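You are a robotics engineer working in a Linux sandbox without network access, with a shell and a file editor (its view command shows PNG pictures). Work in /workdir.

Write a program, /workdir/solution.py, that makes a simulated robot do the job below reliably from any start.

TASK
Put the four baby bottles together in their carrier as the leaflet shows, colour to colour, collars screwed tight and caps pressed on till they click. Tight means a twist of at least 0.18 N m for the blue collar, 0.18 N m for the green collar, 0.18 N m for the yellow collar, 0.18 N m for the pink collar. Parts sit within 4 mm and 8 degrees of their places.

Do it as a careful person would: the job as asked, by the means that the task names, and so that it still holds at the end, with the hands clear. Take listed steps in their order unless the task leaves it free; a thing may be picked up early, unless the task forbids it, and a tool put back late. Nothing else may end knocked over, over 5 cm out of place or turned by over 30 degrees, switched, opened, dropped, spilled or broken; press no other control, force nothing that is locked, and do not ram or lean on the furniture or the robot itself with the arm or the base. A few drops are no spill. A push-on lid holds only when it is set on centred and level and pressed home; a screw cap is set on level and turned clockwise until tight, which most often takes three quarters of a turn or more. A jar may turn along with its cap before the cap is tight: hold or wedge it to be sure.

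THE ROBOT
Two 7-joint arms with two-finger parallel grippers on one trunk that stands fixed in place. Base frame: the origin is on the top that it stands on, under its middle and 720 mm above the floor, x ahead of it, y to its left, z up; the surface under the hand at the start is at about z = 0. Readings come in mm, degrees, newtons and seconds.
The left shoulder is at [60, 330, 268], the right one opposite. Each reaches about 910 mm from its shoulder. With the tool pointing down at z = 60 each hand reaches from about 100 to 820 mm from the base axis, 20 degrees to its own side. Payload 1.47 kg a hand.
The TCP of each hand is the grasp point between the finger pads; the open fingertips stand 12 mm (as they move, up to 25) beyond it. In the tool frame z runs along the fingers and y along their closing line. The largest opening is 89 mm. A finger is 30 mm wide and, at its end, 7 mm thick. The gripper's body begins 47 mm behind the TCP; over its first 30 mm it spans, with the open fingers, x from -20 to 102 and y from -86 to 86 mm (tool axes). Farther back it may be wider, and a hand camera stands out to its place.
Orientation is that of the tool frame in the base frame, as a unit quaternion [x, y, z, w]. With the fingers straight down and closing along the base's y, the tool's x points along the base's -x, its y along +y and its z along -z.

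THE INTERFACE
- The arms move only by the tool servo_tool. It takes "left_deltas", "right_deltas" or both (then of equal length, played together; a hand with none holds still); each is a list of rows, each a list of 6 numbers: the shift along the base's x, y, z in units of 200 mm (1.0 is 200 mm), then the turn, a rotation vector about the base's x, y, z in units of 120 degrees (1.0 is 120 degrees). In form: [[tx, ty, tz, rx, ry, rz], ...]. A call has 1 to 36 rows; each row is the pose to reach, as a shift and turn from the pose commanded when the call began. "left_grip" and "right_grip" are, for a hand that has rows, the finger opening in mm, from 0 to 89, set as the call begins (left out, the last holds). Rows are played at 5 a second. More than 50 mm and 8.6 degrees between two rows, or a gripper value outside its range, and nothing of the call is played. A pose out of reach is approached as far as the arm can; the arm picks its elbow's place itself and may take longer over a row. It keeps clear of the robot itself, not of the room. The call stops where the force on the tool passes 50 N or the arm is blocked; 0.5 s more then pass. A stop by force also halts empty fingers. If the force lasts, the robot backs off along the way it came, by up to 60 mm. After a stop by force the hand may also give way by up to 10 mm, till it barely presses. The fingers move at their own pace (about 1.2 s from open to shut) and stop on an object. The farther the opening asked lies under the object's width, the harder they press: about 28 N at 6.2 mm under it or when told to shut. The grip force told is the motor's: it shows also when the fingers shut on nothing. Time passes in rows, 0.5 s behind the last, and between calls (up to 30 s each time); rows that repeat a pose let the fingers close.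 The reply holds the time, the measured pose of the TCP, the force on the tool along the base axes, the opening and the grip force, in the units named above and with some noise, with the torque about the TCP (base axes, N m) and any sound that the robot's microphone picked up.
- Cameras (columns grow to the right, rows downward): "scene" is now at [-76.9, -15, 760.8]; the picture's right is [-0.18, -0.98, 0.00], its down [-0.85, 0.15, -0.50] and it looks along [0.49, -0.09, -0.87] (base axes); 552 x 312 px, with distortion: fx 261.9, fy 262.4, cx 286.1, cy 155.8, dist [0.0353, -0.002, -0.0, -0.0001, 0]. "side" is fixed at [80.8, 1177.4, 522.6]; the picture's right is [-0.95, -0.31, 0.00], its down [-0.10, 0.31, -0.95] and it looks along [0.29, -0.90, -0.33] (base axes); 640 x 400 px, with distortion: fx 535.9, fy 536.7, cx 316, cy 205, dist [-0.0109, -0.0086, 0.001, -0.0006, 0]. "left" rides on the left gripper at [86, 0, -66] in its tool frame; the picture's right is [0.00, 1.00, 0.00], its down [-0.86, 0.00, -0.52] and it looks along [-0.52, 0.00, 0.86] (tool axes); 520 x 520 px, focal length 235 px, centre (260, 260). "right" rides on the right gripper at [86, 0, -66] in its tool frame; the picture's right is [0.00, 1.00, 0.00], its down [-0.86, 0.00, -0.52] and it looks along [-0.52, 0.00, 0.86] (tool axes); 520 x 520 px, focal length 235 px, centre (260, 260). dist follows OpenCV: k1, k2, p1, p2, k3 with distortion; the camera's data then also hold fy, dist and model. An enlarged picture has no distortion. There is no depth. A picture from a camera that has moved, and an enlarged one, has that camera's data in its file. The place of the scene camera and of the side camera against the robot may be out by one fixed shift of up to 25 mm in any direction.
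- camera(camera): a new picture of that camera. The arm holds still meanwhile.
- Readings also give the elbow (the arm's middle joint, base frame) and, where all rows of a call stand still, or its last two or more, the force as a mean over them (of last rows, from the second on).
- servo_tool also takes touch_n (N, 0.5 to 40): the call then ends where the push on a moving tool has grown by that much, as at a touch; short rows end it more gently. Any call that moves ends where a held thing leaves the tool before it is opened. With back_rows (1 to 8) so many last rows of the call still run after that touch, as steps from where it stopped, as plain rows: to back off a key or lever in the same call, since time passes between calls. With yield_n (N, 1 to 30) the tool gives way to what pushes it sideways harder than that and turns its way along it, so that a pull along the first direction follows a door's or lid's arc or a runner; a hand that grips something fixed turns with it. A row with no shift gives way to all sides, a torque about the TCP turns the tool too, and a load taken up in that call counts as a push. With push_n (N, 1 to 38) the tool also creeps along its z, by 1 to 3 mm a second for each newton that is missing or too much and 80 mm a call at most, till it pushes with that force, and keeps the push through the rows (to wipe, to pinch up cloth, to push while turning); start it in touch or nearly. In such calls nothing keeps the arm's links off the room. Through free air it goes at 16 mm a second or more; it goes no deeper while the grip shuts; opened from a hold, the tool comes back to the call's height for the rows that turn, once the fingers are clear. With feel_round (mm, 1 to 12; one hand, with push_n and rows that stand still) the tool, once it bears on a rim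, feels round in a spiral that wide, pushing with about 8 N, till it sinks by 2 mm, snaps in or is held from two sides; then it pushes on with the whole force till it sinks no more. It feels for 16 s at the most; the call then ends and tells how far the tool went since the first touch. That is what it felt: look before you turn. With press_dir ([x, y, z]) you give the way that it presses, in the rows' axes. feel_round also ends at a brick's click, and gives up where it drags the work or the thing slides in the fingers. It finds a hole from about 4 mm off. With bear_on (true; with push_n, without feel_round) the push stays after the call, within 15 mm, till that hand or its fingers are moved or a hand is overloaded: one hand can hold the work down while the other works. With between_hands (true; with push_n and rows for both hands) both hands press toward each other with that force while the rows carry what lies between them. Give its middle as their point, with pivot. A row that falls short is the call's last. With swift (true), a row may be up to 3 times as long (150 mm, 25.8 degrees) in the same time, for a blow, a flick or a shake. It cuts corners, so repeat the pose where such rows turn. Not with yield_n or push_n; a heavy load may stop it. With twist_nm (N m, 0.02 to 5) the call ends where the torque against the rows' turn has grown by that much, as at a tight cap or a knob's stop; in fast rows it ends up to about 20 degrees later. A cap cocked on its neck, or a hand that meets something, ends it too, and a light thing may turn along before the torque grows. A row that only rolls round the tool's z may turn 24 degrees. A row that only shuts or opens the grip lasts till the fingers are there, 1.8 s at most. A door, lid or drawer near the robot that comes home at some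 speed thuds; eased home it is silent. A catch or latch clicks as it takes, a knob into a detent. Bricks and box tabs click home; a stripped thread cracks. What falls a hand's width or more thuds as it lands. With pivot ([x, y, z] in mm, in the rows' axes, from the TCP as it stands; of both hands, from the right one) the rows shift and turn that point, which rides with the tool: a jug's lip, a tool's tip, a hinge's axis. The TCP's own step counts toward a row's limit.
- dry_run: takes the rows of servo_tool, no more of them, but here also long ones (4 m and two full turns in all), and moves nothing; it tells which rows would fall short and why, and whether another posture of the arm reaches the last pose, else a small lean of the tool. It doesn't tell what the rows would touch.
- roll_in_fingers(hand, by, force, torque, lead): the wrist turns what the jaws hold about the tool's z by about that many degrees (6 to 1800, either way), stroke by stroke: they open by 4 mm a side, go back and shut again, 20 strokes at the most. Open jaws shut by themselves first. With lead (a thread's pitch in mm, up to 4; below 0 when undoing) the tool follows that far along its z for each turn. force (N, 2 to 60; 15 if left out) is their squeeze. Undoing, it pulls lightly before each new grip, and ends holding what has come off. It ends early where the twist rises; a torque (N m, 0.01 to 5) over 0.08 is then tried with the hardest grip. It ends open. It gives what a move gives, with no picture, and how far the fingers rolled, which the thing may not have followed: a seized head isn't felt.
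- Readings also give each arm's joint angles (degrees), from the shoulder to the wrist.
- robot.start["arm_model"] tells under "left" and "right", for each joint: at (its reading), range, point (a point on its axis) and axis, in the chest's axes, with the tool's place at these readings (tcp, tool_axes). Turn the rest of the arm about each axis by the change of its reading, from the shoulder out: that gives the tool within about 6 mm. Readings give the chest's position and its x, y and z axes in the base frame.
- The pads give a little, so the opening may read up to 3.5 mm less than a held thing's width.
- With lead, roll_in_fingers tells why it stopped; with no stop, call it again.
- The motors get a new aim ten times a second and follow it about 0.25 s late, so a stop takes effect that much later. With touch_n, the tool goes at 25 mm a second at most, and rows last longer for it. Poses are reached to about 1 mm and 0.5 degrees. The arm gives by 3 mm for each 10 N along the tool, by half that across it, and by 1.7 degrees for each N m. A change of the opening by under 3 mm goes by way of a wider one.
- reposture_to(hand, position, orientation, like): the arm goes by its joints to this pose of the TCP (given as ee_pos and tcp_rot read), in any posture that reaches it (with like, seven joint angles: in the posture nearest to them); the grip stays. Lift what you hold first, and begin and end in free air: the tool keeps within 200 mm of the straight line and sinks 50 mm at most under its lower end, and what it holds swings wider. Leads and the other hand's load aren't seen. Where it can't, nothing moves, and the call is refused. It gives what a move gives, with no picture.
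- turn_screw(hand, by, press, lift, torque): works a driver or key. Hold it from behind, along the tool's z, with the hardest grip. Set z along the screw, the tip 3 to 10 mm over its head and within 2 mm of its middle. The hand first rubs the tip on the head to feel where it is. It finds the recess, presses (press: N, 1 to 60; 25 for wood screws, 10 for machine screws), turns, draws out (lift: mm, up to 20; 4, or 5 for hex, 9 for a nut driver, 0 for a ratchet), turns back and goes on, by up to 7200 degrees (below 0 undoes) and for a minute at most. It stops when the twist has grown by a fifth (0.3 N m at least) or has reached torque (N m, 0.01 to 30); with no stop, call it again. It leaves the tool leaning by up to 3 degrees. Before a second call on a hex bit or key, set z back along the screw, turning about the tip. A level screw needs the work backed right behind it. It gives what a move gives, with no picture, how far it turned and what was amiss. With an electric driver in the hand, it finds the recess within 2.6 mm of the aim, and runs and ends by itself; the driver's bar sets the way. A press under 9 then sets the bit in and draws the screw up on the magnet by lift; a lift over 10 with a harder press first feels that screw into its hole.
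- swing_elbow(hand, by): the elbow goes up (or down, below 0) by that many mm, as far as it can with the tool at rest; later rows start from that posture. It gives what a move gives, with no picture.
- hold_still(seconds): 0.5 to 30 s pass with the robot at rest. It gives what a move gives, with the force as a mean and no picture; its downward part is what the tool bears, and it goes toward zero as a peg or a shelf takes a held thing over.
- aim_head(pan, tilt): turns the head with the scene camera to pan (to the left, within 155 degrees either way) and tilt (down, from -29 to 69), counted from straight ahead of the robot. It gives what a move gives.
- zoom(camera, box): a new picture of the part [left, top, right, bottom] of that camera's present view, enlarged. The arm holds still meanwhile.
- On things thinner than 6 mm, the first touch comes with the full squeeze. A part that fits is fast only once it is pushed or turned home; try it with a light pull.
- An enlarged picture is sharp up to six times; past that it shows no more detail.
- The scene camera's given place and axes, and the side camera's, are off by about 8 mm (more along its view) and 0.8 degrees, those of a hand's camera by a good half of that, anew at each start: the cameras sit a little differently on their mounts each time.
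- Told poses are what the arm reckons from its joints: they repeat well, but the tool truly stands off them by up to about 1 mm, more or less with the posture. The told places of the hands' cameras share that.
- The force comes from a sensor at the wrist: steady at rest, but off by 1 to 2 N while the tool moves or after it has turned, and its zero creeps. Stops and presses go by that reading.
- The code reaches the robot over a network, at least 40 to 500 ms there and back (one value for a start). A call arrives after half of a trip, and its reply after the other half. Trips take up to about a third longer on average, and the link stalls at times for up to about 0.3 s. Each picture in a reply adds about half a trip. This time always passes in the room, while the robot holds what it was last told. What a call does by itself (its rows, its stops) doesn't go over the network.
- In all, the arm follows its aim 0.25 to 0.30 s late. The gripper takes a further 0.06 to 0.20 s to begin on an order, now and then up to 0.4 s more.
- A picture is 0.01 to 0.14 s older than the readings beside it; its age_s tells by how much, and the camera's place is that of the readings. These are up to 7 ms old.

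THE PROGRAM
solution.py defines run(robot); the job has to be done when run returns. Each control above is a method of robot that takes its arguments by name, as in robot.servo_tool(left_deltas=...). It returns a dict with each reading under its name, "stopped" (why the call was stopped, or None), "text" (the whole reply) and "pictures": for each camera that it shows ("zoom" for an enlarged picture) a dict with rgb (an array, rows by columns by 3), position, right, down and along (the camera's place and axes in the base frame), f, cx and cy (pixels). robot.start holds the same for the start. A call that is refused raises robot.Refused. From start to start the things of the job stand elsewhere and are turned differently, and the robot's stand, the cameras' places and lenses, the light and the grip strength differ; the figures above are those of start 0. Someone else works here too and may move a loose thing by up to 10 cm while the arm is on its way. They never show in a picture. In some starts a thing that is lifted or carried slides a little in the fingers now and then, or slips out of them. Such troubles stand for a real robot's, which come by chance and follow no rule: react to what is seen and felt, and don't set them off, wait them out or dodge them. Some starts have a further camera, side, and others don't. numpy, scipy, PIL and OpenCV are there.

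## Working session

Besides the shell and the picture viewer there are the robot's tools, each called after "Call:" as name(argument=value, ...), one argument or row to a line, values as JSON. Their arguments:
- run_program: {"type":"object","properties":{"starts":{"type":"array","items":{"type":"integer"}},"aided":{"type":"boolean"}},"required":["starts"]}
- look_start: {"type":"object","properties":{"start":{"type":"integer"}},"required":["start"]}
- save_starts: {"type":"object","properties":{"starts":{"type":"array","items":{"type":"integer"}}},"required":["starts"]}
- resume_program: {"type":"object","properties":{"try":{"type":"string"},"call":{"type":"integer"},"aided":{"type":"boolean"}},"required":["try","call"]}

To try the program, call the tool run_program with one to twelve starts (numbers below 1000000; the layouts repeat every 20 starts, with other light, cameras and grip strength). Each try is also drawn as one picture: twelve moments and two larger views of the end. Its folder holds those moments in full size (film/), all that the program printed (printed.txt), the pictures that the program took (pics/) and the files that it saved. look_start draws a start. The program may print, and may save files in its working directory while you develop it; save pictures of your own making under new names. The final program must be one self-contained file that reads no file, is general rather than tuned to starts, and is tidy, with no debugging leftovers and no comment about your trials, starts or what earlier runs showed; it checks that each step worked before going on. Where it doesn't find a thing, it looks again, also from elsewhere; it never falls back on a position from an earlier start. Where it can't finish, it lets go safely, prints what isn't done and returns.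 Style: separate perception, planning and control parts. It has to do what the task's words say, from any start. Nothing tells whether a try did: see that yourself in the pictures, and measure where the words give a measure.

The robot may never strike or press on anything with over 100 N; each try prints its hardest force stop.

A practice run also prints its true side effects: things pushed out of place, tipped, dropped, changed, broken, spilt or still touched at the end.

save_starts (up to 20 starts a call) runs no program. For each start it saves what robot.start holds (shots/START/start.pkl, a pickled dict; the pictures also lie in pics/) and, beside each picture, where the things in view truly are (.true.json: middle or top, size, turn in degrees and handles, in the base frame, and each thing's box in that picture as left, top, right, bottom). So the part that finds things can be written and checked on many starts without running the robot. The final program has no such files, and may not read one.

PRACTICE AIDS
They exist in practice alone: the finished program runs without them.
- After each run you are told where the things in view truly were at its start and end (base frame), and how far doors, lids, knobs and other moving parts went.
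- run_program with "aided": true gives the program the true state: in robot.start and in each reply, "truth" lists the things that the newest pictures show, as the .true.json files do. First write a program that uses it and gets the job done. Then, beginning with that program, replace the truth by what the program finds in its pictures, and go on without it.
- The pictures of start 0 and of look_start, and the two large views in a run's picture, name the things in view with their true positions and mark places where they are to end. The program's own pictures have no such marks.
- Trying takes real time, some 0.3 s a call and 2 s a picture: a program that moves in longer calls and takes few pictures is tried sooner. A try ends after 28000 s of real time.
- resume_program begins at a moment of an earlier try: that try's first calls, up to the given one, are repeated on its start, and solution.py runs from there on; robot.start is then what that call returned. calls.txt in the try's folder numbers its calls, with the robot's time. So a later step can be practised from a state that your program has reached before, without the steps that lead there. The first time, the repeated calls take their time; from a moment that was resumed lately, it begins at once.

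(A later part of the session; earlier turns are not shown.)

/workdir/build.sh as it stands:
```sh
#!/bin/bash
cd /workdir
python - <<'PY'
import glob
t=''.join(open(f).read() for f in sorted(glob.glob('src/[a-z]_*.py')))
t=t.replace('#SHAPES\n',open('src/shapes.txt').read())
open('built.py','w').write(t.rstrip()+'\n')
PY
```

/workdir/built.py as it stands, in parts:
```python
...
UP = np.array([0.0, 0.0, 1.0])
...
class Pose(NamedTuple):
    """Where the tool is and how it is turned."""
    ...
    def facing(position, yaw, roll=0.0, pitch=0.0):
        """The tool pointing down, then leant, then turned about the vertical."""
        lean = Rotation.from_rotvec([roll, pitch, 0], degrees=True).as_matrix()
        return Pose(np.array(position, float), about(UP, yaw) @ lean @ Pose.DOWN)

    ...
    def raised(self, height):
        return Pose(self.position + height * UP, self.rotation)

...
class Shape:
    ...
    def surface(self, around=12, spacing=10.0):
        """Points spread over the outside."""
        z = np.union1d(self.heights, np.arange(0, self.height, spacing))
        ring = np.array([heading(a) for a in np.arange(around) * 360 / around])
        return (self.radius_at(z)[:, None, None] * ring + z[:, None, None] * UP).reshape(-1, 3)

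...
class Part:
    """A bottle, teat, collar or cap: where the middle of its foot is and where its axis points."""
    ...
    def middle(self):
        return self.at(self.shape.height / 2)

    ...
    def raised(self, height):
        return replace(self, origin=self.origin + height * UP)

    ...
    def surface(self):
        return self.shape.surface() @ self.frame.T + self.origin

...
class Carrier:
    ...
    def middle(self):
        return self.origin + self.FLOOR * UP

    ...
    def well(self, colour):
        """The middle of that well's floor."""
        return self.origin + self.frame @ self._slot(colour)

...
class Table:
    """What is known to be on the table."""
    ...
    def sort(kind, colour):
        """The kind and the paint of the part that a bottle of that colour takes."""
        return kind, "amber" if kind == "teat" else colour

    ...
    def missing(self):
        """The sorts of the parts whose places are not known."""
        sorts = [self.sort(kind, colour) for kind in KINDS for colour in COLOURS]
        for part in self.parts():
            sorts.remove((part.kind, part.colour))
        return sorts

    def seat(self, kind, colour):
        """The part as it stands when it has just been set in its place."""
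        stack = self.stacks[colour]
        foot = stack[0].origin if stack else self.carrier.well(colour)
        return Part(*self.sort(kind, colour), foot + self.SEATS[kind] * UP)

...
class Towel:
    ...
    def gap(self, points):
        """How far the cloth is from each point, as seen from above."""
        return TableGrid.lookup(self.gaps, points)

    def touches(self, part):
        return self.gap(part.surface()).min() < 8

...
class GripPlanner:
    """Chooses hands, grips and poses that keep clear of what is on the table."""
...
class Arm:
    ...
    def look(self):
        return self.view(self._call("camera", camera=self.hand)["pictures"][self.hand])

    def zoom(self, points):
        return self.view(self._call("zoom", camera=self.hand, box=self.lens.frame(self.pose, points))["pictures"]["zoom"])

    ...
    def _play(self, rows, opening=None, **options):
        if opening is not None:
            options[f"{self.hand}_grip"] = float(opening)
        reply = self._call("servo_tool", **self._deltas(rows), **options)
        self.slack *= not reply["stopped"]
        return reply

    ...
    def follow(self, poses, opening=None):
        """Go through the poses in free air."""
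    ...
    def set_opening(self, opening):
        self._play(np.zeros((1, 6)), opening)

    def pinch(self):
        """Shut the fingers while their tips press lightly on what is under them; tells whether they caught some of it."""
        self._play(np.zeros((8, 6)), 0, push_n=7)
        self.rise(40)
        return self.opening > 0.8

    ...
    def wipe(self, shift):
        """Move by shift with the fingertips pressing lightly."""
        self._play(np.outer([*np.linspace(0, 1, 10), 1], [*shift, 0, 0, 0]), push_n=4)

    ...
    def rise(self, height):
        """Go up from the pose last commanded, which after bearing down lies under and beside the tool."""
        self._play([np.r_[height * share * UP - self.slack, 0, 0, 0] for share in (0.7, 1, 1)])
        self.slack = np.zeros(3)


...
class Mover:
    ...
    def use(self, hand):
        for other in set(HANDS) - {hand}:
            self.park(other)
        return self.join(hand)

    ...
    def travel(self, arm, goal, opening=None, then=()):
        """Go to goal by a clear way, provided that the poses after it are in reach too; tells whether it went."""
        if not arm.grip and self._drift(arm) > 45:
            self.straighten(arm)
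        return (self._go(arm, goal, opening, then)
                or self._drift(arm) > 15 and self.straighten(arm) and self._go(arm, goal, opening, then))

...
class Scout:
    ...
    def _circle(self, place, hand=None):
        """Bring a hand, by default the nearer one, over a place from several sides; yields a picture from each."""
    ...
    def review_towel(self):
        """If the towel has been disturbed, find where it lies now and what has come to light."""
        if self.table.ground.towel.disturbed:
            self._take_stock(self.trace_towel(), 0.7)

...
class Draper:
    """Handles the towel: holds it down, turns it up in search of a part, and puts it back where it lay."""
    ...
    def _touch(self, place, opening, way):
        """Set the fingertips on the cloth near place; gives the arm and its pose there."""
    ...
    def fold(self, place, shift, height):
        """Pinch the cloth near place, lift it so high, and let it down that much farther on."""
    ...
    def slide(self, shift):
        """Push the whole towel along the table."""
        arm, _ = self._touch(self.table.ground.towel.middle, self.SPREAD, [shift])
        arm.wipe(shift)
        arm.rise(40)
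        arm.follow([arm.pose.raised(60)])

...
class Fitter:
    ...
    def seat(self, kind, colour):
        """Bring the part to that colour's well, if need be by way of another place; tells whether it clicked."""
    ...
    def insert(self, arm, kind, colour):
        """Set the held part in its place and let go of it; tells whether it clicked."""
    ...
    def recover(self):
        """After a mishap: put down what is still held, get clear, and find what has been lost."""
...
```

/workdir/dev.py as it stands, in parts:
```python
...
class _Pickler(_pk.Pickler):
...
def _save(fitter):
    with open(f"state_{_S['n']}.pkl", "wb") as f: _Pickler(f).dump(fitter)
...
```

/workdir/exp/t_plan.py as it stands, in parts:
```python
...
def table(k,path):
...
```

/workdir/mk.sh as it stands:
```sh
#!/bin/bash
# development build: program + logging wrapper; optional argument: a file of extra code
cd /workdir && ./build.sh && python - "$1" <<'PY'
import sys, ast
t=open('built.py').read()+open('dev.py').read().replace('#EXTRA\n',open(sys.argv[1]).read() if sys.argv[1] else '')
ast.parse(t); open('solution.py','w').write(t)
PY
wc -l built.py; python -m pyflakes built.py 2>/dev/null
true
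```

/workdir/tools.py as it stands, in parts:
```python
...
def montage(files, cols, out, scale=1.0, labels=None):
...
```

```bash
cd /workdir && python - <<'E'
import sys; sys.path.insert(0,'/workdir')
import re,glob,os,numpy as np,cv2,tools
from PIL import Image
ims=[];lab=[]
run='/workdir/runs/032_start93'
have=sorted((int(os.path.basename(f).split('_')[0]),f) for f in glob.glob(run+'/pics/*.png'))
print([os.path.basename(f) for _,f in have[-34:]])
P=[(int(m[1]),int(m[2])) for l in open(run+'/log.txt') if (m:=re.match(r'#(\d+) \[\d+\]   (?:zoom|camera) (\d+)',l))]
have=[h for h in have if h[0]>0]
for end in (127,195,234):
    for n,k in [p for p in P if p[0]<=end][-4:]:
        im=np.array(Image.open(have[k-1][1]).convert('RGB'))
        ims.append(cv2.resize(im[20:460,40:480],(420,420))); lab.append(f'#{n}')
tools.montage(ims,4,'/workdir/view/a.png',1,lab)
E
```

```text
['114_right.png', '115_zoom.png', '122_right.png', '123_zoom.png', '127_right.png', '128_zoom.png', '132_right.png', '133_zoom.png', '136_right.png', '140_right.png', '143_right.png', '150_right.png', '154_zoom.png', '155_right.png', '163_zoom.png', '171_right.png', '175_right.png', '178_right.png', '181_right.png', '187_zoom.png', '188_left.png', '201_zoom.png', '218_right.png', '221_right.png', '225_right.png', '228_right.png', '242_right.png', '245_right.png', '248_right.png', '251_right.png', '261_right.png', '265_right.png', '268_right.png', '271_right.png']
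```

View /workdir/view/a.png

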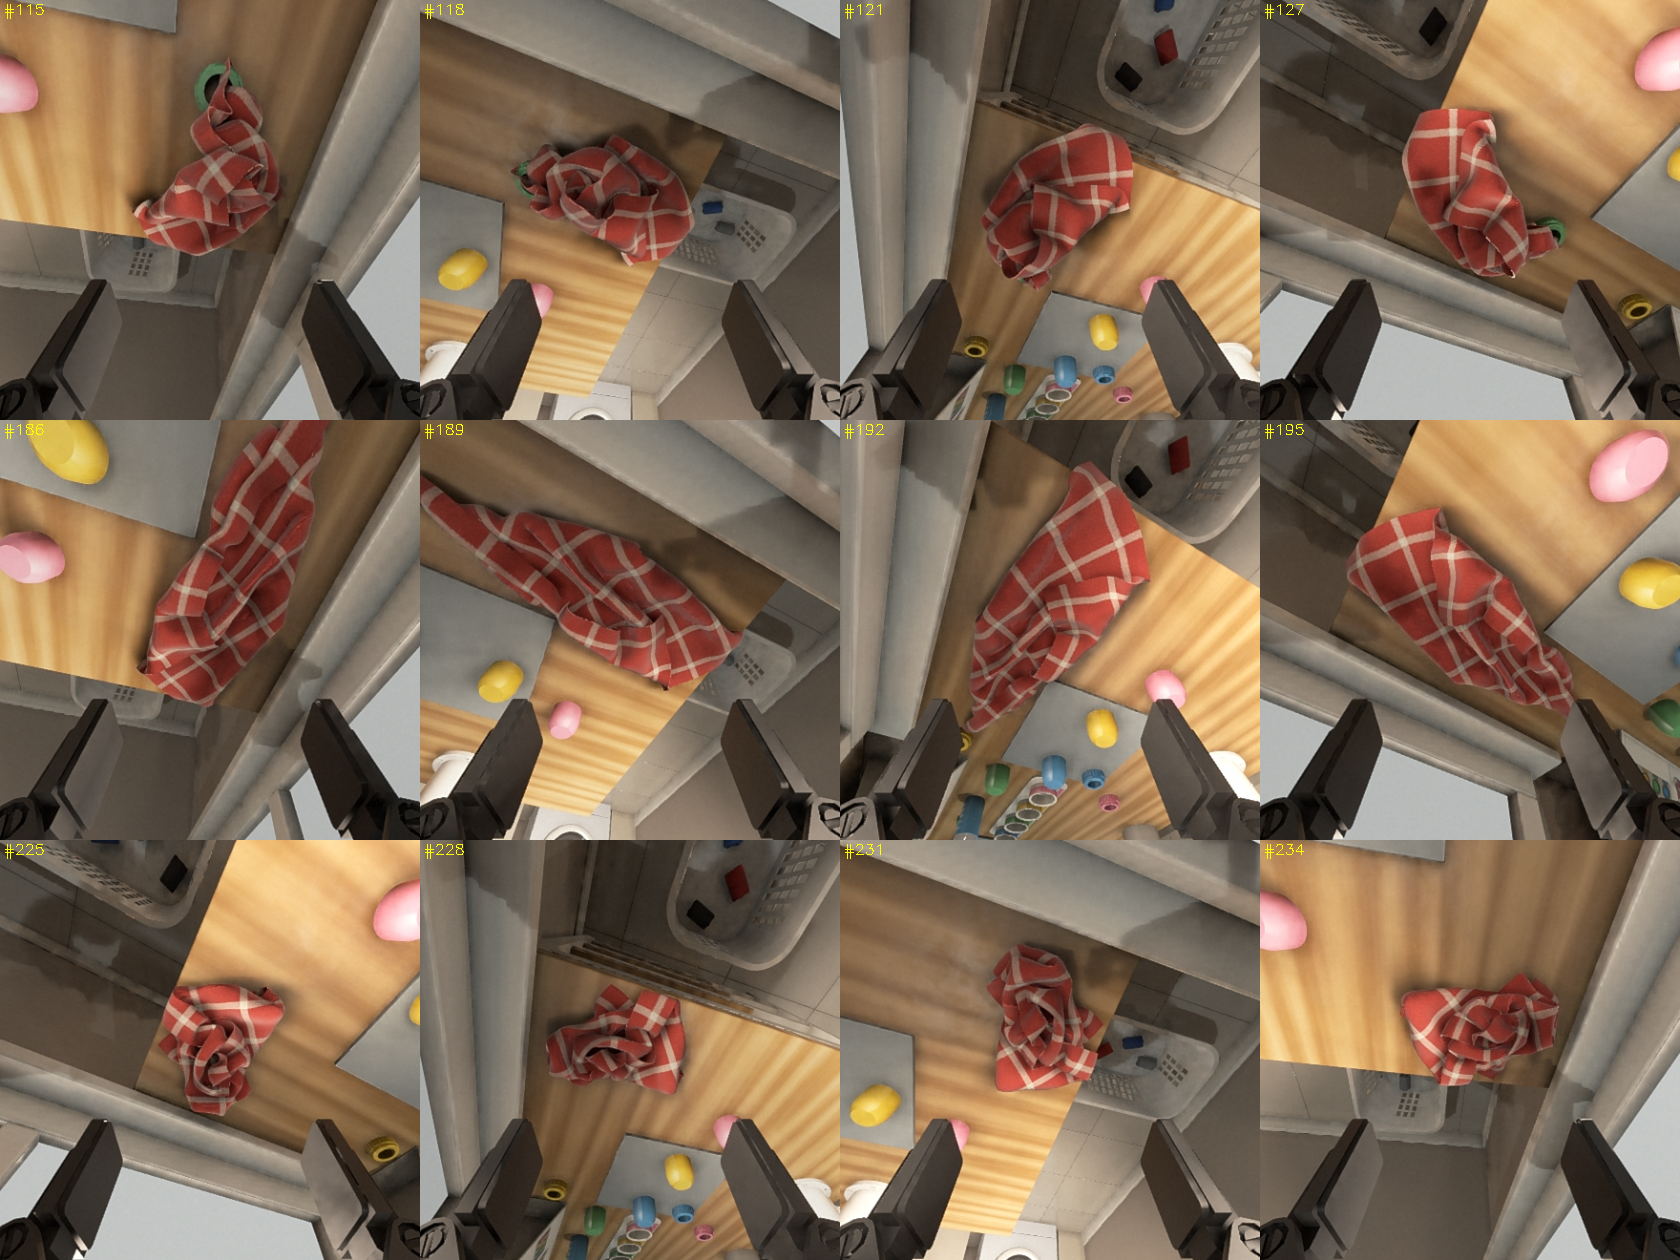

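```bash
cd /workdir && rm -rf /tmp/variant_* && cat > exp/e19.py <<'E'
def _variant(tag):
    for k in range(50):
        try: _os.mkdir(f"/tmp/variant_{tag}_{k}"); return k
        except FileExistsError: pass
class _Free(Exception): pass
_nt = GripPlanner.next_transfer
def _nt2(s, part, seat):
    if not s.table.ground.towel.touches(part) and part.tilt < 20: raise _Free
    return _nt(s, part, seat)
GripPlanner.next_transfer = _nt2
def _free(table, fitter, kind, colour):
    table.seat = lambda k, c: Part(*Table.sort(k, c), table.carrier.well(c) + 104 * UP)
    for _ in range(5):
        try: fitter.seat(kind, colour)
        except _Free: print("free", kind, colour); break
        except Mishap as m: print("Setback", m); fitter.recover()
    del table.seat
def _shoot(fitter, tag):
    t = fitter.table.ground.towel; views = []
    for arm, v in fitter.scout._circle(t.middle):
        views += [v, arm.zoom(np.r_[t.cells, t.cells + 50 * UP])]
    for v in views: v.paints = v.tones = None
    with open(f"views_{tag}.pkl", "wb") as f: _Pickler(f).dump(views)
def _outside(fitter, tag):
    arm = fitter.mover.use("right"); m = fitter.table.towel_as_found.middle
    for dx, dy in ((-80, -190), (-130, -190), (-130, -150)):
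        if fitter.mover.travel(arm, Pose.facing(m + [dx, dy, 200], -110), 88):
            cv2.imwrite(f"out_{tag}.png", arm.look().picture["rgb"][..., ::-1]); return
def _scene(arm, tag):
    cv2.imwrite(f"scene_{tag}.png", arm.robot.zoom(camera="scene", box=[330, 0, 552, 170])["pictures"]["zoom"]["rgb"][..., ::-1])
def _hold(draper, place, opening, way, tag):
    for _ in range(3):
        arm, pose = draper._touch(place, opening, way)
        if arm.pinch(): break
        arm.set_opening(46); arm.follow([arm.pose.raised(70)])
    arm.follow([Pose(pose.position + w, pose.rotation) for w in way[:-1]]); _scene(arm, tag)
    arm.follow([Pose(pose.position + way[-1], pose.rotation)])
    arm.set_opening(46); arm.follow([arm.pose.raised(70)])
_MODE = {}
def _put_back(s):
    home = s.table.towel_as_found; v = _MODE["v"]
    for _ in range(6):
        s.scout.review_towel(); towel = s.table.ground.towel
        miss, strays = home.middle - towel.middle, home.gap(towel.cells)
        print("miss", miss, "stray", strays.max(), len(towel.cells))
        if v == 0 or np.linalg.norm(miss) < 18 and strays.max() < 50: return True
        with suppress(Mishap):
            tail = towel.cells[strays.argmax()]
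            rim = home.cells[np.linalg.norm(home.cells - tail, axis=1).argmin()]
            if strays.max() < 40: s.slide(miss)
            elif v == 2: s.fold(tail, (rim + home.middle) / 2 - tail, 100)
            else:
                goal = rim if v == 1 else (rim + home.middle) / 2
                arm, pose = s._touch(tail, s.SPREAD, [goal - tail])
                arm.wipe((goal - pose.position) * [1, 1, 0]); arm.rise(40); arm.follow([arm.pose.raised(60)])
    return False
Draper.put_back = _put_back
def assemble(table, fitter):
    scout, draper = fitter.scout, fitter.draper
    _save(fitter); _outside(fitter, "start")
    t = table.ground.towel
    if t.middle[1] < -630:
        v = _variant("l19")
        print("variant", v, "middle", t.middle, table.missing())
        if v == 0: _hold(draper, np.array([562., -615, 0]), 36, [150 * UP, np.array([0, -40, 200.]), np.array([0, -40, 50.])], "a")
        if v == 1:
            arm, pose = draper._touch(np.array([548., -555, 0]), 0, [np.array([0, -80., 0])])
            arm._play(np.outer([*np.linspace(0, 1, 10), 1], [0, -80, 0, 0, 0, 0]), push_n=3); arm.rise(40); arm.follow([arm.pose.raised(60)])
        if v == 2: _hold(draper, t.middle + [15, 0, 0], 36, [420 * UP, 50 * UP], "a")
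        if v == 3: _hold(draper, np.array([548., -562, 0]), 20, [80 * UP, np.array([0, -70, 100.]), np.array([0, -70, 60.])], "a")
        _shoot(fitter, "a"); _save(fitter)
        raise _Abort
    part = min(table.loose, key=lambda p: table.ground.towel.gap(p.surface()).mean())
    _MODE["v"] = _variant(part.colour + part.kind); print("variant", _MODE["v"], part.name, t.middle, len(t.cells))
    _free(table, fitter, part.kind, part.colour)
    _outside(fitter, "end"); raise _Abort
E
./mk.sh exp/e19.py
```

```text
2442 built.py
```

Call:
run_program(
  starts=[1019,1039,1059,1079,1013,1033,1053,1073,1004,1024,1044,1064],
  aided=true,
)

```text
start 1019: the program ran to its end; ended at 253 s after 121 calls; force stops 0; side effects: none; picture: runs/033_start1019/film.png
truly, at the start (base frame, mm): bottle carrier middle [370.0, -70.0, 15.0], turned -90.0 degrees; blue baby bottle middle [456.0, 207.0, 63.0], turned 145.0 degrees; rubber teat middle [574.0, 402.0, 22.0], turned -95.0 degrees; green baby bottle middle [480.0, -61.0, 55.0], turned -98.0 degrees; rubber teat middle [558.0, 265.0, 22.0], turned 38.0 degrees; yellow baby bottle middle [232.0, 65.0, 55.0], turned 104.0 degrees; rubber teat middle [173.0, 135.0, 22.0], turned 108.0 degrees; pink baby bottle middle [370.0, 333.0, 63.0], turned -90.0 degrees; rubber teat middle [462.0, 71.0, 22.0], turned -93.0 degrees; blue collar middle [486.0, -276.0, 15.0], turned -23.0 degrees; blue bottle cap middle [563.0, -329.0, 23.0], turned -5.0 degrees; green collar middle [416.0, -468.0, 18.0], turned 4.0 degrees; green bottle cap middle [262.0, -229.0, 23.0], turned 97.0 degrees; yellow collar middle [399.0, -603.0, 10.0], turned 83.0 degrees; yellow bottle cap middle [374.0, -277.0, 31.0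], turned 1.0 degrees; pink bottle cap middle [509.0, -464.0, 27.0], turned 67.0 degrees
truly, at the end (base frame, mm): bottle carrier middle [370.0, -70.0, 15.0], turned -90.0 degrees; blue baby bottle middle [456.0, 207.0, 63.0], turned 145.0 degrees; rubber teat middle [574.0, 402.0, 22.0], turned -95.0 degrees; green baby bottle middle [480.0, -61.0, 55.0], turned -98.0 degrees; rubber teat middle [558.0, 265.0, 22.0], turned 38.0 degrees; yellow baby bottle middle [232.0, 65.0, 55.0], turned 104.0 degrees; rubber teat middle [173.0, 135.0, 22.0], turned 108.0 degrees; pink baby bottle middle [370.0, 333.0, 63.0], turned -90.0 degrees; rubber teat middle [462.0, 71.0, 22.0], turned -93.0 degrees; blue collar middle [486.0, -276.0, 15.0], turned -23.0 degrees; blue bottle cap middle [563.0, -329.0, 23.0], turned -5.0 degrees; green collar middle [416.0, -468.0, 18.0], turned 4.0 degrees; green bottle cap middle [262.0, -229.0, 23.0], turned 97.0 degrees; yellow collar middle [399.0, -603.0, 10.0], turned 83.0 degrees; yellow bottle cap middle [374.0, -277.0, 31.0], turned 1.0 degrees; pink bottle cap middle [509.0, -464.0, 27.0], turned 67.0 degrees
variant 1 middle [ 527.  -650.1    0. ] [('collar', 'pink')]
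ABORTED by the development limits
calls 121 pics 41 clock 251 real 947 cpu 62 MB 461 cpus 2

start 1039: the program ran to its end; ended at 287 s after 157 calls; force stops 0; side effects: none; picture: runs/033_start1039/film.png
truly, at the start (base frame, mm): bottle carrier middle [370.0, -70.0, 15.0], turned -90.0 degrees; blue baby bottle middle [456.0, 207.0, 63.0], turned 145.0 degrees; rubber teat middle [574.0, 402.0, 22.0], turned -95.0 degrees; green baby bottle middle [480.0, -60.0, 55.0], turned -98.0 degrees; rubber teat middle [558.0, 265.0, 22.0], turned 38.0 degrees; yellow baby bottle middle [232.0, 65.0, 55.0], turned 104.0 degrees; rubber teat middle [173.0, 135.0, 22.0], turned 108.0 degrees; pink baby bottle middle [370.0, 333.0, 63.0], turned -90.0 degrees; rubber teat middle [462.0, 72.0, 22.0], turned -93.0 degrees; blue collar middle [486.0, -276.0, 15.0], turned -23.0 degrees; blue bottle cap middle [564.0, -329.0, 23.0], turned -5.0 degrees; green collar middle [416.0, -468.0, 18.0], turned 4.0 degrees; green bottle cap middle [262.0, -229.0, 23.0], turned 97.0 degrees; yellow collar middle [399.0, -603.0, 10.0], turned 83.0 degrees; yellow bottle cap middle [374.0, -277.0, 31.0], turned 1.0 degrees; pink collar middle [547.0, -567.0, 12.0], turned 47.0 degrees
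truly, at the end (base frame, mm): bottle carrier middle [370.0, -70.0, 15.0], turned -90.0 degrees; blue baby bottle middle [456.0, 207.0, 63.0], turned 145.0 degrees; rubber teat middle [574.0, 402.0, 22.0], turned -95.0 degrees; green baby bottle middle [480.0, -60.0, 55.0], turned -98.0 degrees; rubber teat middle [558.0, 265.0, 22.0], turned 38.0 degrees; yellow baby bottle middle [232.0, 65.0, 55.0], turned 104.0 degrees; rubber teat middle [173.0, 135.0, 22.0], turned 108.0 degrees; pink baby bottle middle [370.0, 333.0, 63.0], turned -90.0 degrees; rubber teat middle [462.0, 72.0, 22.0], turned -93.0 degrees; blue collar middle [486.0, -276.0, 15.0], turned -23.0 degrees; blue bottle cap middle [564.0, -329.0, 23.0], turned -5.0 degrees; green collar middle [416.0, -468.0, 18.0], turned 4.0 degrees; green bottle cap middle [262.0, -229.0, 23.0], turned 97.0 degrees; yellow collar middle [399.0, -603.0, 10.0], turned 83.0 degrees; yellow bottle cap middle [374.0, -277.0, 31.0], turned 1.0 degrees; pink collar middle [567.0, -604.0, 12.0], turned 128.0 degrees
variant 2 middle [ 526.4 -649.9    0. ] [('collar', 'pink')]
ABORTED by the development limits
calls 157 pics 58 clock 286 real 1245 cpu 68 MB 413 cpus 2

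start 1059: the program did not end by itself; ended at 143 s after 94 calls; force stops 0; side effects: none; picture: runs/033_start1059/film.png
truly, at the start (base frame, mm): bottle carrier middle [370.0, -70.0, 15.0], turned -90.0 degrees; blue baby bottle middle [456.0, 207.0, 63.0], turned 145.0 degrees; rubber teat middle [574.0, 402.0, 22.0], turned -95.0 degrees; green baby bottle middle [480.0, -61.0, 55.0], turned -98.0 degrees; rubber teat middle [558.0, 265.0, 22.0], turned 38.0 degrees; yellow baby bottle middle [232.0, 65.0, 55.0], turned 104.0 degrees; rubber teat middle [173.0, 135.0, 22.0], turned 108.0 degrees; pink baby bottle middle [370.0, 333.0, 63.0], turned -90.0 degrees; rubber teat middle [462.0, 71.0, 22.0], turned -93.0 degrees; blue collar middle [486.0, -276.0, 15.0], turned -23.0 degrees; blue bottle cap middle [563.0, -329.0, 23.0], turned -5.0 degrees; green collar middle [416.0, -468.0, 18.0], turned 4.0 degrees; green bottle cap middle [262.0, -229.0, 23.0], turned 97.0 degrees; yellow collar middle [399.0, -603.0, 10.0], turned 83.0 degrees; yellow bottle cap middle [374.0, -277.0, 31.0], turned 1.0 degrees; pink bottle cap middle [509.0, -464.0, 27.0], turned 67.0 degrees
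truly, at the end (base frame, mm): bottle carrier middle [370.0, -70.0, 15.0], turned -90.0 degrees; blue baby bottle middle [456.0, 207.0, 63.0], turned 145.0 degrees; rubber teat middle [574.0, 402.0, 22.0], turned -95.0 degrees; green baby bottle middle [480.0, -61.0, 55.0], turned -98.0 degrees; rubber teat middle [558.0, 265.0, 22.0], turned 38.0 degrees; yellow baby bottle middle [232.0, 65.0, 55.0], turned 104.0 degrees; rubber teat middle [173.0, 135.0, 22.0], turned 108.0 degrees; pink baby bottle middle [370.0, 333.0, 63.0], turned -90.0 degrees; rubber teat middle [462.0, 71.0, 22.0], turned -93.0 degrees; blue collar middle [486.0, -276.0, 15.0], turned -23.0 degrees; blue bottle cap middle [563.0, -329.0, 23.0], turned -5.0 degrees; green collar middle [416.0, -468.0, 18.0], turned 4.0 degrees; green bottle cap middle [262.0, -229.0, 23.0], turned 97.0 degrees; yellow collar middle [399.0, -603.0, 10.0], turned 83.0 degrees; yellow bottle cap middle [374.0, -277.0, 31.0], turned 1.0 degrees; pink bottle cap middle [509.0, -464.0, 27.0], turned 67.0 degrees

start 1079: the program ran to its end; ended at 262 s after 125 calls; force stops 0; side effects: none; picture: runs/033_start1079/film.png
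truly, at the start (base frame, mm): bottle carrier middle [370.0, -70.0, 15.0], turned -90.0 degrees; blue baby bottle middle [456.0, 207.0, 63.0], turned 145.0 degrees; rubber teat middle [574.0, 402.0, 22.0], turned -95.0 degrees; green baby bottle middle [480.0, -61.0, 55.0], turned -98.0 degrees; rubber teat middle [558.0, 265.0, 22.0], turned 38.0 degrees; yellow baby bottle middle [232.0, 65.0, 55.0], turned 104.0 degrees; rubber teat middle [173.0, 135.0, 22.0], turned 108.0 degrees; pink baby bottle middle [370.0, 333.0, 63.0], turned -90.0 degrees; rubber teat middle [462.0, 71.0, 22.0], turned -93.0 degrees; blue collar middle [486.0, -276.0, 15.0], turned -23.0 degrees; blue bottle cap middle [563.0, -329.0, 23.0], turned -5.0 degrees; green collar middle [416.0, -468.0, 18.0], turned 4.0 degrees; green bottle cap middle [262.0, -229.0, 23.0], turned 97.0 degrees; yellow collar middle [399.0, -603.0, 10.0], turned 83.0 degrees; yellow bottle cap middle [374.0, -277.0, 31.0], turned 1.0 degrees; pink bottle cap middle [509.0, -464.0, 27.0], turned 67.0 degrees
truly, at the end (base frame, mm): bottle carrier middle [370.0, -70.0, 15.0], turned -90.0 degrees; blue baby bottle middle [456.0, 207.0, 63.0], turned 145.0 degrees; rubber teat middle [574.0, 402.0, 22.0], turned -95.0 degrees; green baby bottle middle [480.0, -61.0, 55.0], turned -98.0 degrees; rubber teat middle [558.0, 265.0, 22.0], turned 38.0 degrees; yellow baby bottle middle [232.0, 65.0, 55.0], turned 104.0 degrees; rubber teat middle [173.0, 135.0, 22.0], turned 108.0 degrees; pink baby bottle middle [370.0, 333.0, 63.0], turned -90.0 degrees; rubber teat middle [462.0, 71.0, 22.0], turned -93.0 degrees; blue collar middle [486.0, -276.0, 15.0], turned -23.0 degrees; blue bottle cap middle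 [563.0, -329.0, 23.0], turned -5.0 degrees; green collar middle [416.0, -468.0, 18.0], turned 4.0 degrees; green bottle cap middle [262.0, -229.0, 23.0], turned 97.0 degrees; yellow collar middle [399.0, -603.0, 10.0], turned 83.0 degrees; yellow bottle cap middle [374.0, -277.0, 31.0], turned 1.0 degrees; pink bottle cap middle [509.0, -464.0, 27.0], turned 67.0 degrees
variant 0 middle [ 526.4 -650.6    0. ] [('collar', 'pink')]
ABORTED by the development limits
calls 125 pics 42 clock 260 real 995 cpu 57 MB 458 cpus 2

start 1013: the program ran to its end; ended at 610 s after 323 calls; force stops 0; side effects: none; picture: runs/033_start1013/film.png
truly, at the start (base frame, mm): bottle carrier middle [359.0, 13.0, 15.0], turned -91.0 degrees; blue baby bottle middle [486.0, 24.0, 55.0], turned 62.0 degrees; rubber teat middle [367.0, 336.0, 30.0], turned 91.0 degrees; green baby bottle middle [438.0, 398.0, 63.0], turned 9.0 degrees; rubber teat middle [482.0, 320.0, 30.0], turned -94.0 degrees; yellow baby bottle middle [631.0, 322.0, 55.0], turned -98.0 degrees; rubber teat middle [282.0, 417.0, 30.0], turned 91.0 degrees; pink baby bottle middle [365.0, 419.0, 63.0], turned -89.0 degrees; rubber teat middle [185.0, 368.0, 22.0], turned 7.0 degrees; blue collar middle [287.0, -207.0, 18.0], turned 90.0 degrees; blue bottle cap middle [385.0, -214.0, 31.0], turned -39.0 degrees; green collar middle [535.0, -447.0, 13.0], turned -136.0 degrees; green bottle cap middle [476.0, -127.0, 23.0], turned -149.0 degrees; yellow collar middle [581.0, -205.0, 10.0], turned -125.0 degrees; yellow bottle cap middle [369.0, -365.0, 31.0], turned -73.0 degrees; pink collar middle [187.0, -120.0, 10.0], turned -113.0 degrees
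truly, at the end (base frame, mm): bottle carrier middle [359.0, 13.0, 15.0], turned -91.0 degrees; blue baby bottle middle [486.0, 24.0, 55.0], turned 62.0 degrees; rubber teat middle [367.0, 336.0, 30.0], turned 91.0 degrees; green baby bottle middle [438.0, 398.0, 63.0], turned 9.0 degrees; rubber teat middle [482.0, 320.0, 30.0], turned -94.0 degrees; yellow baby bottle middle [631.0, 322.0, 55.0], turned -98.0 degrees; rubber teat middle [282.0, 417.0, 30.0], turned 91.0 degrees; pink baby bottle middle [365.0, 419.0, 63.0], turned -89.0 degrees; rubber teat middle [185.0, 368.0, 22.0], turned 7.0 degrees; blue collar middle [287.0, -207.0, 18.0], turned 90.0 degrees; blue bottle cap middle [385.0, -214.0, 31.0], turned -39.0 degrees; green collar middle [481.0, 128.0, 10.0], turned -145.0 degrees; green bottle cap middle [476.0, -127.0, 23.0], turned -149.0 degrees; yellow collar middle [581.0, -205.0, 10.0], turned -125.0 degrees; yellow bottle cap middle [369.0, -365.0, 31.0], turned -73.0 degrees; pink collar middle [187.0, -120.0, 10.0], turned -113.0 degrees
variant 2 green collar [ 543.6 -564.1    0. ] 1405
Setback there is no way to put the green collar down
miss [  35.4 -109.8    0. ] stray 225.28204544525957 3179
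miss [ 32.  -58.8   0. ] stray 129.1200991325518 2367
miss [ 19.9 -36.7   0. ] stray 63.245553203367585 1946
miss [ 28.7 -43.7   0. ] stray 80.89499366462674 1519
miss [ 25.9 -41.    0. ] stray 80.49844718999243 1410
miss [-18.2 -36.3   0. ] stray 53.81449618829484 1150
free collar green
ABORTED by the development limits
calls 323 pics 85 clock 609 real 2025 cpu 81 MB 446 cpus 2

start 1033: the simulator could not run this start; take another

start 1053: the program ran to its end; ended at 430 s after 225 calls; force stops 0; side effects: red towel was pushed out of place; picture: runs/033_start1053/film.png
truly, at the start (base frame, mm): bottle carrier middle [359.0, 13.0, 15.0], turned -90.0 degrees; blue baby bottle middle [486.0, 24.0, 55.0], turned 62.0 degrees; rubber teat middle [366.0, 336.0, 30.0], turned 91.0 degrees; green baby bottle middle [438.0, 398.0, 63.0], turned 9.0 degrees; rubber teat middle [482.0, 320.0, 30.0], turned -94.0 degrees; yellow baby bottle middle [631.0, 323.0, 55.0], turned -98.0 degrees; rubber teat middle [282.0, 417.0, 30.0], turned 91.0 degrees; pink baby bottle middle [365.0, 419.0, 63.0], turned -89.0 degrees; rubber teat middle [185.0, 368.0, 22.0], turned 7.0 degrees; blue collar middle [287.0, -207.0, 18.0], turned 90.0 degrees; blue bottle cap middle [385.0, -214.0, 31.0], turned -39.0 degrees; green collar middle [535.0, -447.0, 13.0], turned -136.0 degrees; green bottle cap middle [476.0, -127.0, 23.0], turned -149.0 degrees; yellow collar middle [581.0, -205.0, 10.0], turned -125.0 degrees; yellow bottle cap middle [369.0, -365.0, 31.0], turned -72.0 degrees; pink collar middle [187.0, -120.0, 10.0], turned -113.0 degrees
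truly, at the end (base frame, mm): bottle carrier middle [359.0, 13.0, 15.0], turned -90.0 degrees; blue baby bottle middle [486.0, 24.0, 55.0], turned 62.0 degrees; rubber teat middle [366.0, 336.0, 30.0], turned 91.0 degrees; green baby bottle middle [438.0, 398.0, 63.0], turned 9.0 degrees; rubber teat middle [482.0, 320.0, 30.0], turned -94.0 degrees; yellow baby bottle middle [631.0, 323.0, 55.0], turned -98.0 degrees; rubber teat middle [282.0, 417.0, 30.0], turned 91.0 degrees; pink baby bottle middle [365.0, 419.0, 63.0], turned -89.0 degrees; rubber teat middle [185.0, 368.0, 22.0], turned 7.0 degrees; blue collar middle [287.0, -207.0, 18.0], turned 90.0 degrees; blue bottle cap middle [385.0, -214.0, 31.0], turned -39.0 degrees; green collar middle [480.0, 132.0, 10.0], turned -138.0 degrees; green bottle cap middle [476.0, -127.0, 23.0], turned -149.0 degrees; yellow collar middle [581.0, -205.0, 10.0], turned -125.0 degrees; yellow bottle cap middle [369.0, -365.0, 31.0], turned -73.0 degrees; pink collar middle [187.0, -120.0, 10.0], turned -113.0 degrees
variant 3 green collar [ 542.8 -564.6    0. ] 1403
miss [  9.  -96.6   0. ] stray 177.53872816937718 2981
miss [-14.2   2.8   0. ] stray 43.08131845707603 1794
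free collar green
ABORTED by the development limits
calls 225 pics 68 clock 430 real 1503 cpu 76 MB 413 cpus 2

start 1073: the simulator could not run this start; take another

start 1004: the program ran to its end; ended at 297 s after 157 calls; force stops 0; side effects: red towel was pushed out of place; picture: runs/033_start1004/film.png
truly, at the start (base frame, mm): bottle carrier middle [257.0, 41.0, 15.0], turned -92.0 degrees; blue baby bottle middle [483.0, 328.0, 26.0], turned -96.0 degrees; rubber teat middle [134.0, 189.0, 22.0], turned -175.0 degrees; green baby bottle middle [401.0, 120.0, 55.0], turned 175.0 degrees; rubber teat middle [361.0, 190.0, 22.0], turned 119.0 degrees; yellow baby bottle middle [383.0, 450.0, 63.0], turned -63.0 degrees; rubber teat middle [187.0, 433.0, 30.0], turned 90.0 degrees; pink baby bottle middle [270.0, 433.0, 63.0], turned -90.0 degrees; rubber teat middle [377.0, 288.0, 30.0], turned 97.0 degrees; blue collar middle [387.0, -284.0, 18.0], turned 4.0 degrees; blue bottle cap middle [385.0, 1.0, 23.0], turned -99.0 degrees; green collar middle [269.0, -302.0, 18.0], turned 0.0 degrees; green bottle cap middle [254.0, -374.0, 31.0], turned -88.0 degrees; yellow collar middle [187.0, -373.0, 18.0], turned 90.0 degrees; yellow bottle cap middle [441.0, -429.0, 24.0], turned 72.0 degrees; pink collar middle [178.0, -471.0, 10.0], turned 157.0 degrees
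truly, at the end (base frame, mm): bottle carrier middle [257.0, 41.0, 15.0], turned -92.0 degrees; blue baby bottle middle [483.0, 328.0, 26.0], turned -96.0 degrees; rubber teat middle [134.0, 189.0, 22.0], turned -175.0 degrees; green baby bottle middle [401.0, 120.0, 55.0], turned 175.0 degrees; rubber teat middle [361.0, 190.0, 22.0], turned 119.0 degrees; yellow baby bottle middle [383.0, 450.0, 63.0], turned -63.0 degrees; rubber teat middle [187.0, 433.0, 30.0], turned 90.0 degrees; pink baby bottle middle [270.0, 433.0, 63.0], turned -90.0 degrees; rubber teat middle [377.0, 288.0, 30.0], turned 97.0 degrees; blue collar middle [387.0, -284.0, 18.0], turned 4.0 degrees; blue bottle cap middle [385.0, 1.0, 23.0], turned -99.0 degrees; green collar middle [269.0, -302.0, 18.0], turned 0.0 degrees; green bottle cap middle [254.0, -374.0, 31.0], turned -88.0 degrees; yellow collar middle [187.0, -373.0, 18.0], turned 90.0 degrees; yellow bottle cap middle [385.0, -108.0, 23.0], turned 67.0 degrees; pink collar middle [178.0, -471.0, 10.0], turned 157.0 degrees
variant 0 yellow cap [ 433.4 -560.9    0. ] 1344
miss [ -2.4 -52.3   0. ] stray 132.0 1979
free cap yellow
ABORTED by the development limits
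calls 157 pics 48 clock 296 real 1250 cpu 76 MB 418 cpus 2

start 1024: the program ran to its end; ended at 464 s after 251 calls; force stops 0; side effects: none; picture: runs/033_start1024/film.png
truly, at the start (base frame, mm): bottle carrier middle [257.0, 41.0, 15.0], turned -92.0 degrees; blue baby bottle middle [483.0, 328.0, 26.0], turned -96.0 degrees; rubber teat middle [134.0, 189.0, 22.0], turned -175.0 degrees; green baby bottle middle [401.0, 120.0, 55.0], turned 175.0 degrees; rubber teat middle [361.0, 190.0, 22.0], turned 119.0 degrees; yellow baby bottle middle [383.0, 450.0, 63.0], turned -63.0 degrees; rubber teat middle [187.0, 433.0, 30.0], turned 90.0 degrees; pink baby bottle middle [270.0, 433.0, 63.0], turned -90.0 degrees; rubber teat middle [377.0, 288.0, 30.0], turned 97.0 degrees; blue collar middle [387.0, -284.0, 18.0], turned 4.0 degrees; blue bottle cap middle [385.0, 1.0, 23.0], turned -99.0 degrees; green collar middle [269.0, -302.0, 18.0], turned 0.0 degrees; green bottle cap middle [254.0, -374.0, 31.0], turned -88.0 degrees; yellow collar middle [187.0, -373.0, 18.0], turned 90.0 degrees; yellow bottle cap middle [441.0, -429.0, 24.0], turned 72.0 degrees; pink collar middle [178.0, -471.0, 10.0], turned 157.0 degrees
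truly, at the end (base frame, mm): bottle carrier middle [257.0, 41.0, 15.0], turned -92.0 degrees; blue baby bottle middle [483.0, 328.0, 26.0], turned -96.0 degrees; rubber teat middle [134.0, 189.0, 22.0], turned -175.0 degrees; green baby bottle middle [401.0, 120.0, 55.0], turned 175.0 degrees; rubber teat middle [361.0, 190.0, 22.0], turned 119.0 degrees; yellow baby bottle middle [383.0, 450.0, 63.0], turned -63.0 degrees; rubber teat middle [187.0, 433.0, 30.0], turned 90.0 degrees; pink baby bottle middle [270.0, 433.0, 63.0], turned -90.0 degrees; rubber teat middle [377.0, 288.0, 30.0], turned 97.0 degrees; blue collar middle [387.0, -284.0, 18.0], turned 4.0 degrees; blue bottle cap middle [385.0, 1.0, 23.0], turned -99.0 degrees; green collar middle [269.0, -302.0, 18.0], turned 0.0 degrees; green bottle cap middle [254.0, -374.0, 31.0], turned -88.0 degrees; yellow collar middle [187.0, -373.0, 18.0], turned 90.0 degrees; yellow bottle cap middle [384.0, -108.0, 23.0], turned 74.0 degrees; pink collar middle [178.0, -471.0, 10.0], turned 157.0 degrees
variant 2 yellow cap [ 433.9 -560.9    0. ] 1355
miss [ -2.  -53.7   0. ] stray 145.38225476308997 1964
miss [  2.2 -27.2   0. ] stray 41.7612260356422 1695
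miss [  4.1 -21.4   0. ] stray 44.0 1545
miss [-12.3 -20.8   0. ] stray 35.77708763999664 1255
miss [-4.2 -7.7  0. ] stray 20.0 1238
free cap yellow
ABORTED by the development limits
calls 251 pics 64 clock 464 real 1559 cpu 80 MB 417 cpus 2

start 1044: the program ran to its end; ended at 370 s after 184 calls; force stops 0; side effects: red towel was pushed out of place; picture: runs/033_start1044/film.png
truly, at the start (base frame, mm): bottle carrier middle [257.0, 41.0, 15.0], turned -92.0 degrees; blue baby bottle middle [483.0, 328.0, 26.0], turned -96.0 degrees; rubber teat middle [134.0, 189.0, 22.0], turned -175.0 degrees; green baby bottle middle [401.0, 120.0, 55.0], turned 175.0 degrees; rubber teat middle [361.0, 190.0, 22.0], turned 119.0 degrees; yellow baby bottle middle [383.0, 450.0, 63.0], turned -63.0 degrees; rubber teat middle [187.0, 433.0, 30.0], turned 90.0 degrees; pink baby bottle middle [270.0, 433.0, 63.0], turned -90.0 degrees; rubber teat middle [377.0, 288.0, 30.0], turned 97.0 degrees; blue collar middle [387.0, -284.0, 18.0], turned 4.0 degrees; blue bottle cap middle [385.0, 1.0, 23.0], turned -99.0 degrees; green collar middle [269.0, -302.0, 18.0], turned 0.0 degrees; green bottle cap middle [254.0, -374.0, 31.0], turned -88.0 degrees; yellow collar middle [187.0, -373.0, 18.0], turned 90.0 degrees; yellow bottle cap middle [441.0, -429.0, 24.0], turned 72.0 degrees; pink collar middle [178.0, -471.0, 10.0], turned 157.0 degrees
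truly, at the end (base frame, mm): bottle carrier middle [257.0, 41.0, 15.0], turned -92.0 degrees; blue baby bottle middle [483.0, 328.0, 26.0], turned -96.0 degrees; rubber teat middle [134.0, 189.0, 22.0], turned -175.0 degrees; green baby bottle middle [401.0, 120.0, 55.0], turned 175.0 degrees; rubber teat middle [361.0, 190.0, 22.0], turned 119.0 degrees; yellow baby bottle middle [383.0, 450.0, 63.0], turned -63.0 degrees; rubber teat middle [187.0, 433.0, 30.0], turned 90.0 degrees; pink baby bottle middle [270.0, 433.0, 63.0], turned -90.0 degrees; rubber teat middle [377.0, 288.0, 30.0], turned 97.0 degrees; blue collar middle [387.0, -284.0, 18.0], turned 4.0 degrees; blue bottle cap middle [385.0, 1.0, 23.0], turned -99.0 degrees; green collar middle [269.0, -302.0, 18.0], turned 0.0 degrees; green bottle cap middle [254.0, -374.0, 31.0], turned -88.0 degrees; yellow collar middle [187.0, -373.0, 18.0], turned 90.0 degrees; yellow bottle cap middle [385.0, -108.0, 23.0], turned 68.0 degrees; pink collar middle [178.0, -471.0, 10.0], turned 157.0 degrees
variant 1 yellow cap [ 434.5 -560.5    0. ] 1346
miss [ -5.2 -54.2   0. ] stray 144.55448799674122 1985
miss [3.7 8.  0. ] stray 39.59797974644666 1563
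free cap yellow
ABORTED by the development limits
calls 184 pics 52 clock 370 real 1345 cpu 76 MB 406 cpus 2

start 1064: the program did not end by itself; ended at 163 s after 106 calls; force stops 0; side effects: none; picture: runs/033_start1064/film.png
truly, at the start (base frame, mm): bottle carrier middle [257.0, 41.0, 15.0], turned -92.0 degrees; blue baby bottle middle [483.0, 328.0, 26.0], turned -96.0 degrees; rubber teat middle [134.0, 189.0, 22.0], turned -175.0 degrees; green baby bottle middle [401.0, 120.0, 55.0], turned 175.0 degrees; rubber teat middle [361.0, 190.0, 22.0], turned 119.0 degrees; yellow baby bottle middle [383.0, 450.0, 63.0], turned -63.0 degrees; rubber teat middle [187.0, 433.0, 30.0], turned 90.0 degrees; pink baby bottle middle [270.0, 433.0, 63.0], turned -90.0 degrees; rubber teat middle [377.0, 288.0, 30.0], turned 97.0 degrees; blue collar middle [387.0, -284.0, 18.0], turned 4.0 degrees; blue bottle cap middle [385.0, 1.0, 23.0], turned -99.0 degrees; green collar middle [269.0, -302.0, 18.0], turned 0.0 degrees; green bottle cap middle [254.0, -374.0, 31.0], turned -88.0 degrees; yellow collar middle [187.0, -373.0, 18.0], turned 90.0 degrees; yellow bottle cap middle [441.0, -429.0, 24.0], turned 72.0 degrees; pink collar middle [178.0, -471.0, 10.0], turned 157.0 degrees
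truly, at the end (base frame, mm): bottle carrier middle [257.0, 41.0, 15.0], turned -92.0 degrees; blue baby bottle middle [483.0, 328.0, 26.0], turned -96.0 degrees; rubber teat middle [134.0, 189.0, 22.0], turned -175.0 degrees; green baby bottle middle [401.0, 120.0, 55.0], turned 175.0 degrees; rubber teat middle [361.0, 190.0, 22.0], turned 119.0 degrees; yellow baby bottle middle [383.0, 450.0, 63.0], turned -63.0 degrees; rubber teat middle [187.0, 433.0, 30.0], turned 90.0 degrees; pink baby bottle middle [270.0, 433.0, 63.0], turned -90.0 degrees; rubber teat middle [377.0, 288.0, 30.0], turned 97.0 degrees; blue collar middle [387.0, -284.0, 18.0], turned 4.0 degrees; blue bottle cap middle [385.0, 1.0, 23.0], turned -99.0 degrees; green collar middle [269.0, -302.0, 18.0], turned 0.0 degrees; green bottle cap middle [254.0, -374.0, 31.0], turned -88.0 degrees; yellow collar middle [187.0, -373.0, 18.0], turned 90.0 degrees; yellow bottle cap middle [441.0, -429.0, 24.0], turned 72.0 degrees; pink collar middle [178.0, -471.0, 10.0], turned 157.0 degrees
```

```bash
cd /workdir; free -m; python - <<'E'
import sys; sys.path.insert(0,'/workdir')
import re,glob,os,numpy as np,cv2,tools
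from PIL import Image
ims=[];lab=[]
for r,t in (('1013','start'),('1013','end'),('1053','end'),('1019','start'),('1004','start'),('1004','end'),('1024','end'),('1044','end')):
    f=f'/workdir/runs/033_start{r}/out_{t}.png'
    if os.path.exists(f): ims.append(cv2.resize(np.array(Image.open(f).convert('RGB'))[0:400,60:460],(440,440))); lab.append(r+t)
tools.montage(ims,4,'/workdir/view/a.png',1,lab)
E
```

```text
               total        used        free      shared  buff/cache   available
Mem:            3984         378        3453          13         383        3606
Swap:              0           0           0
```

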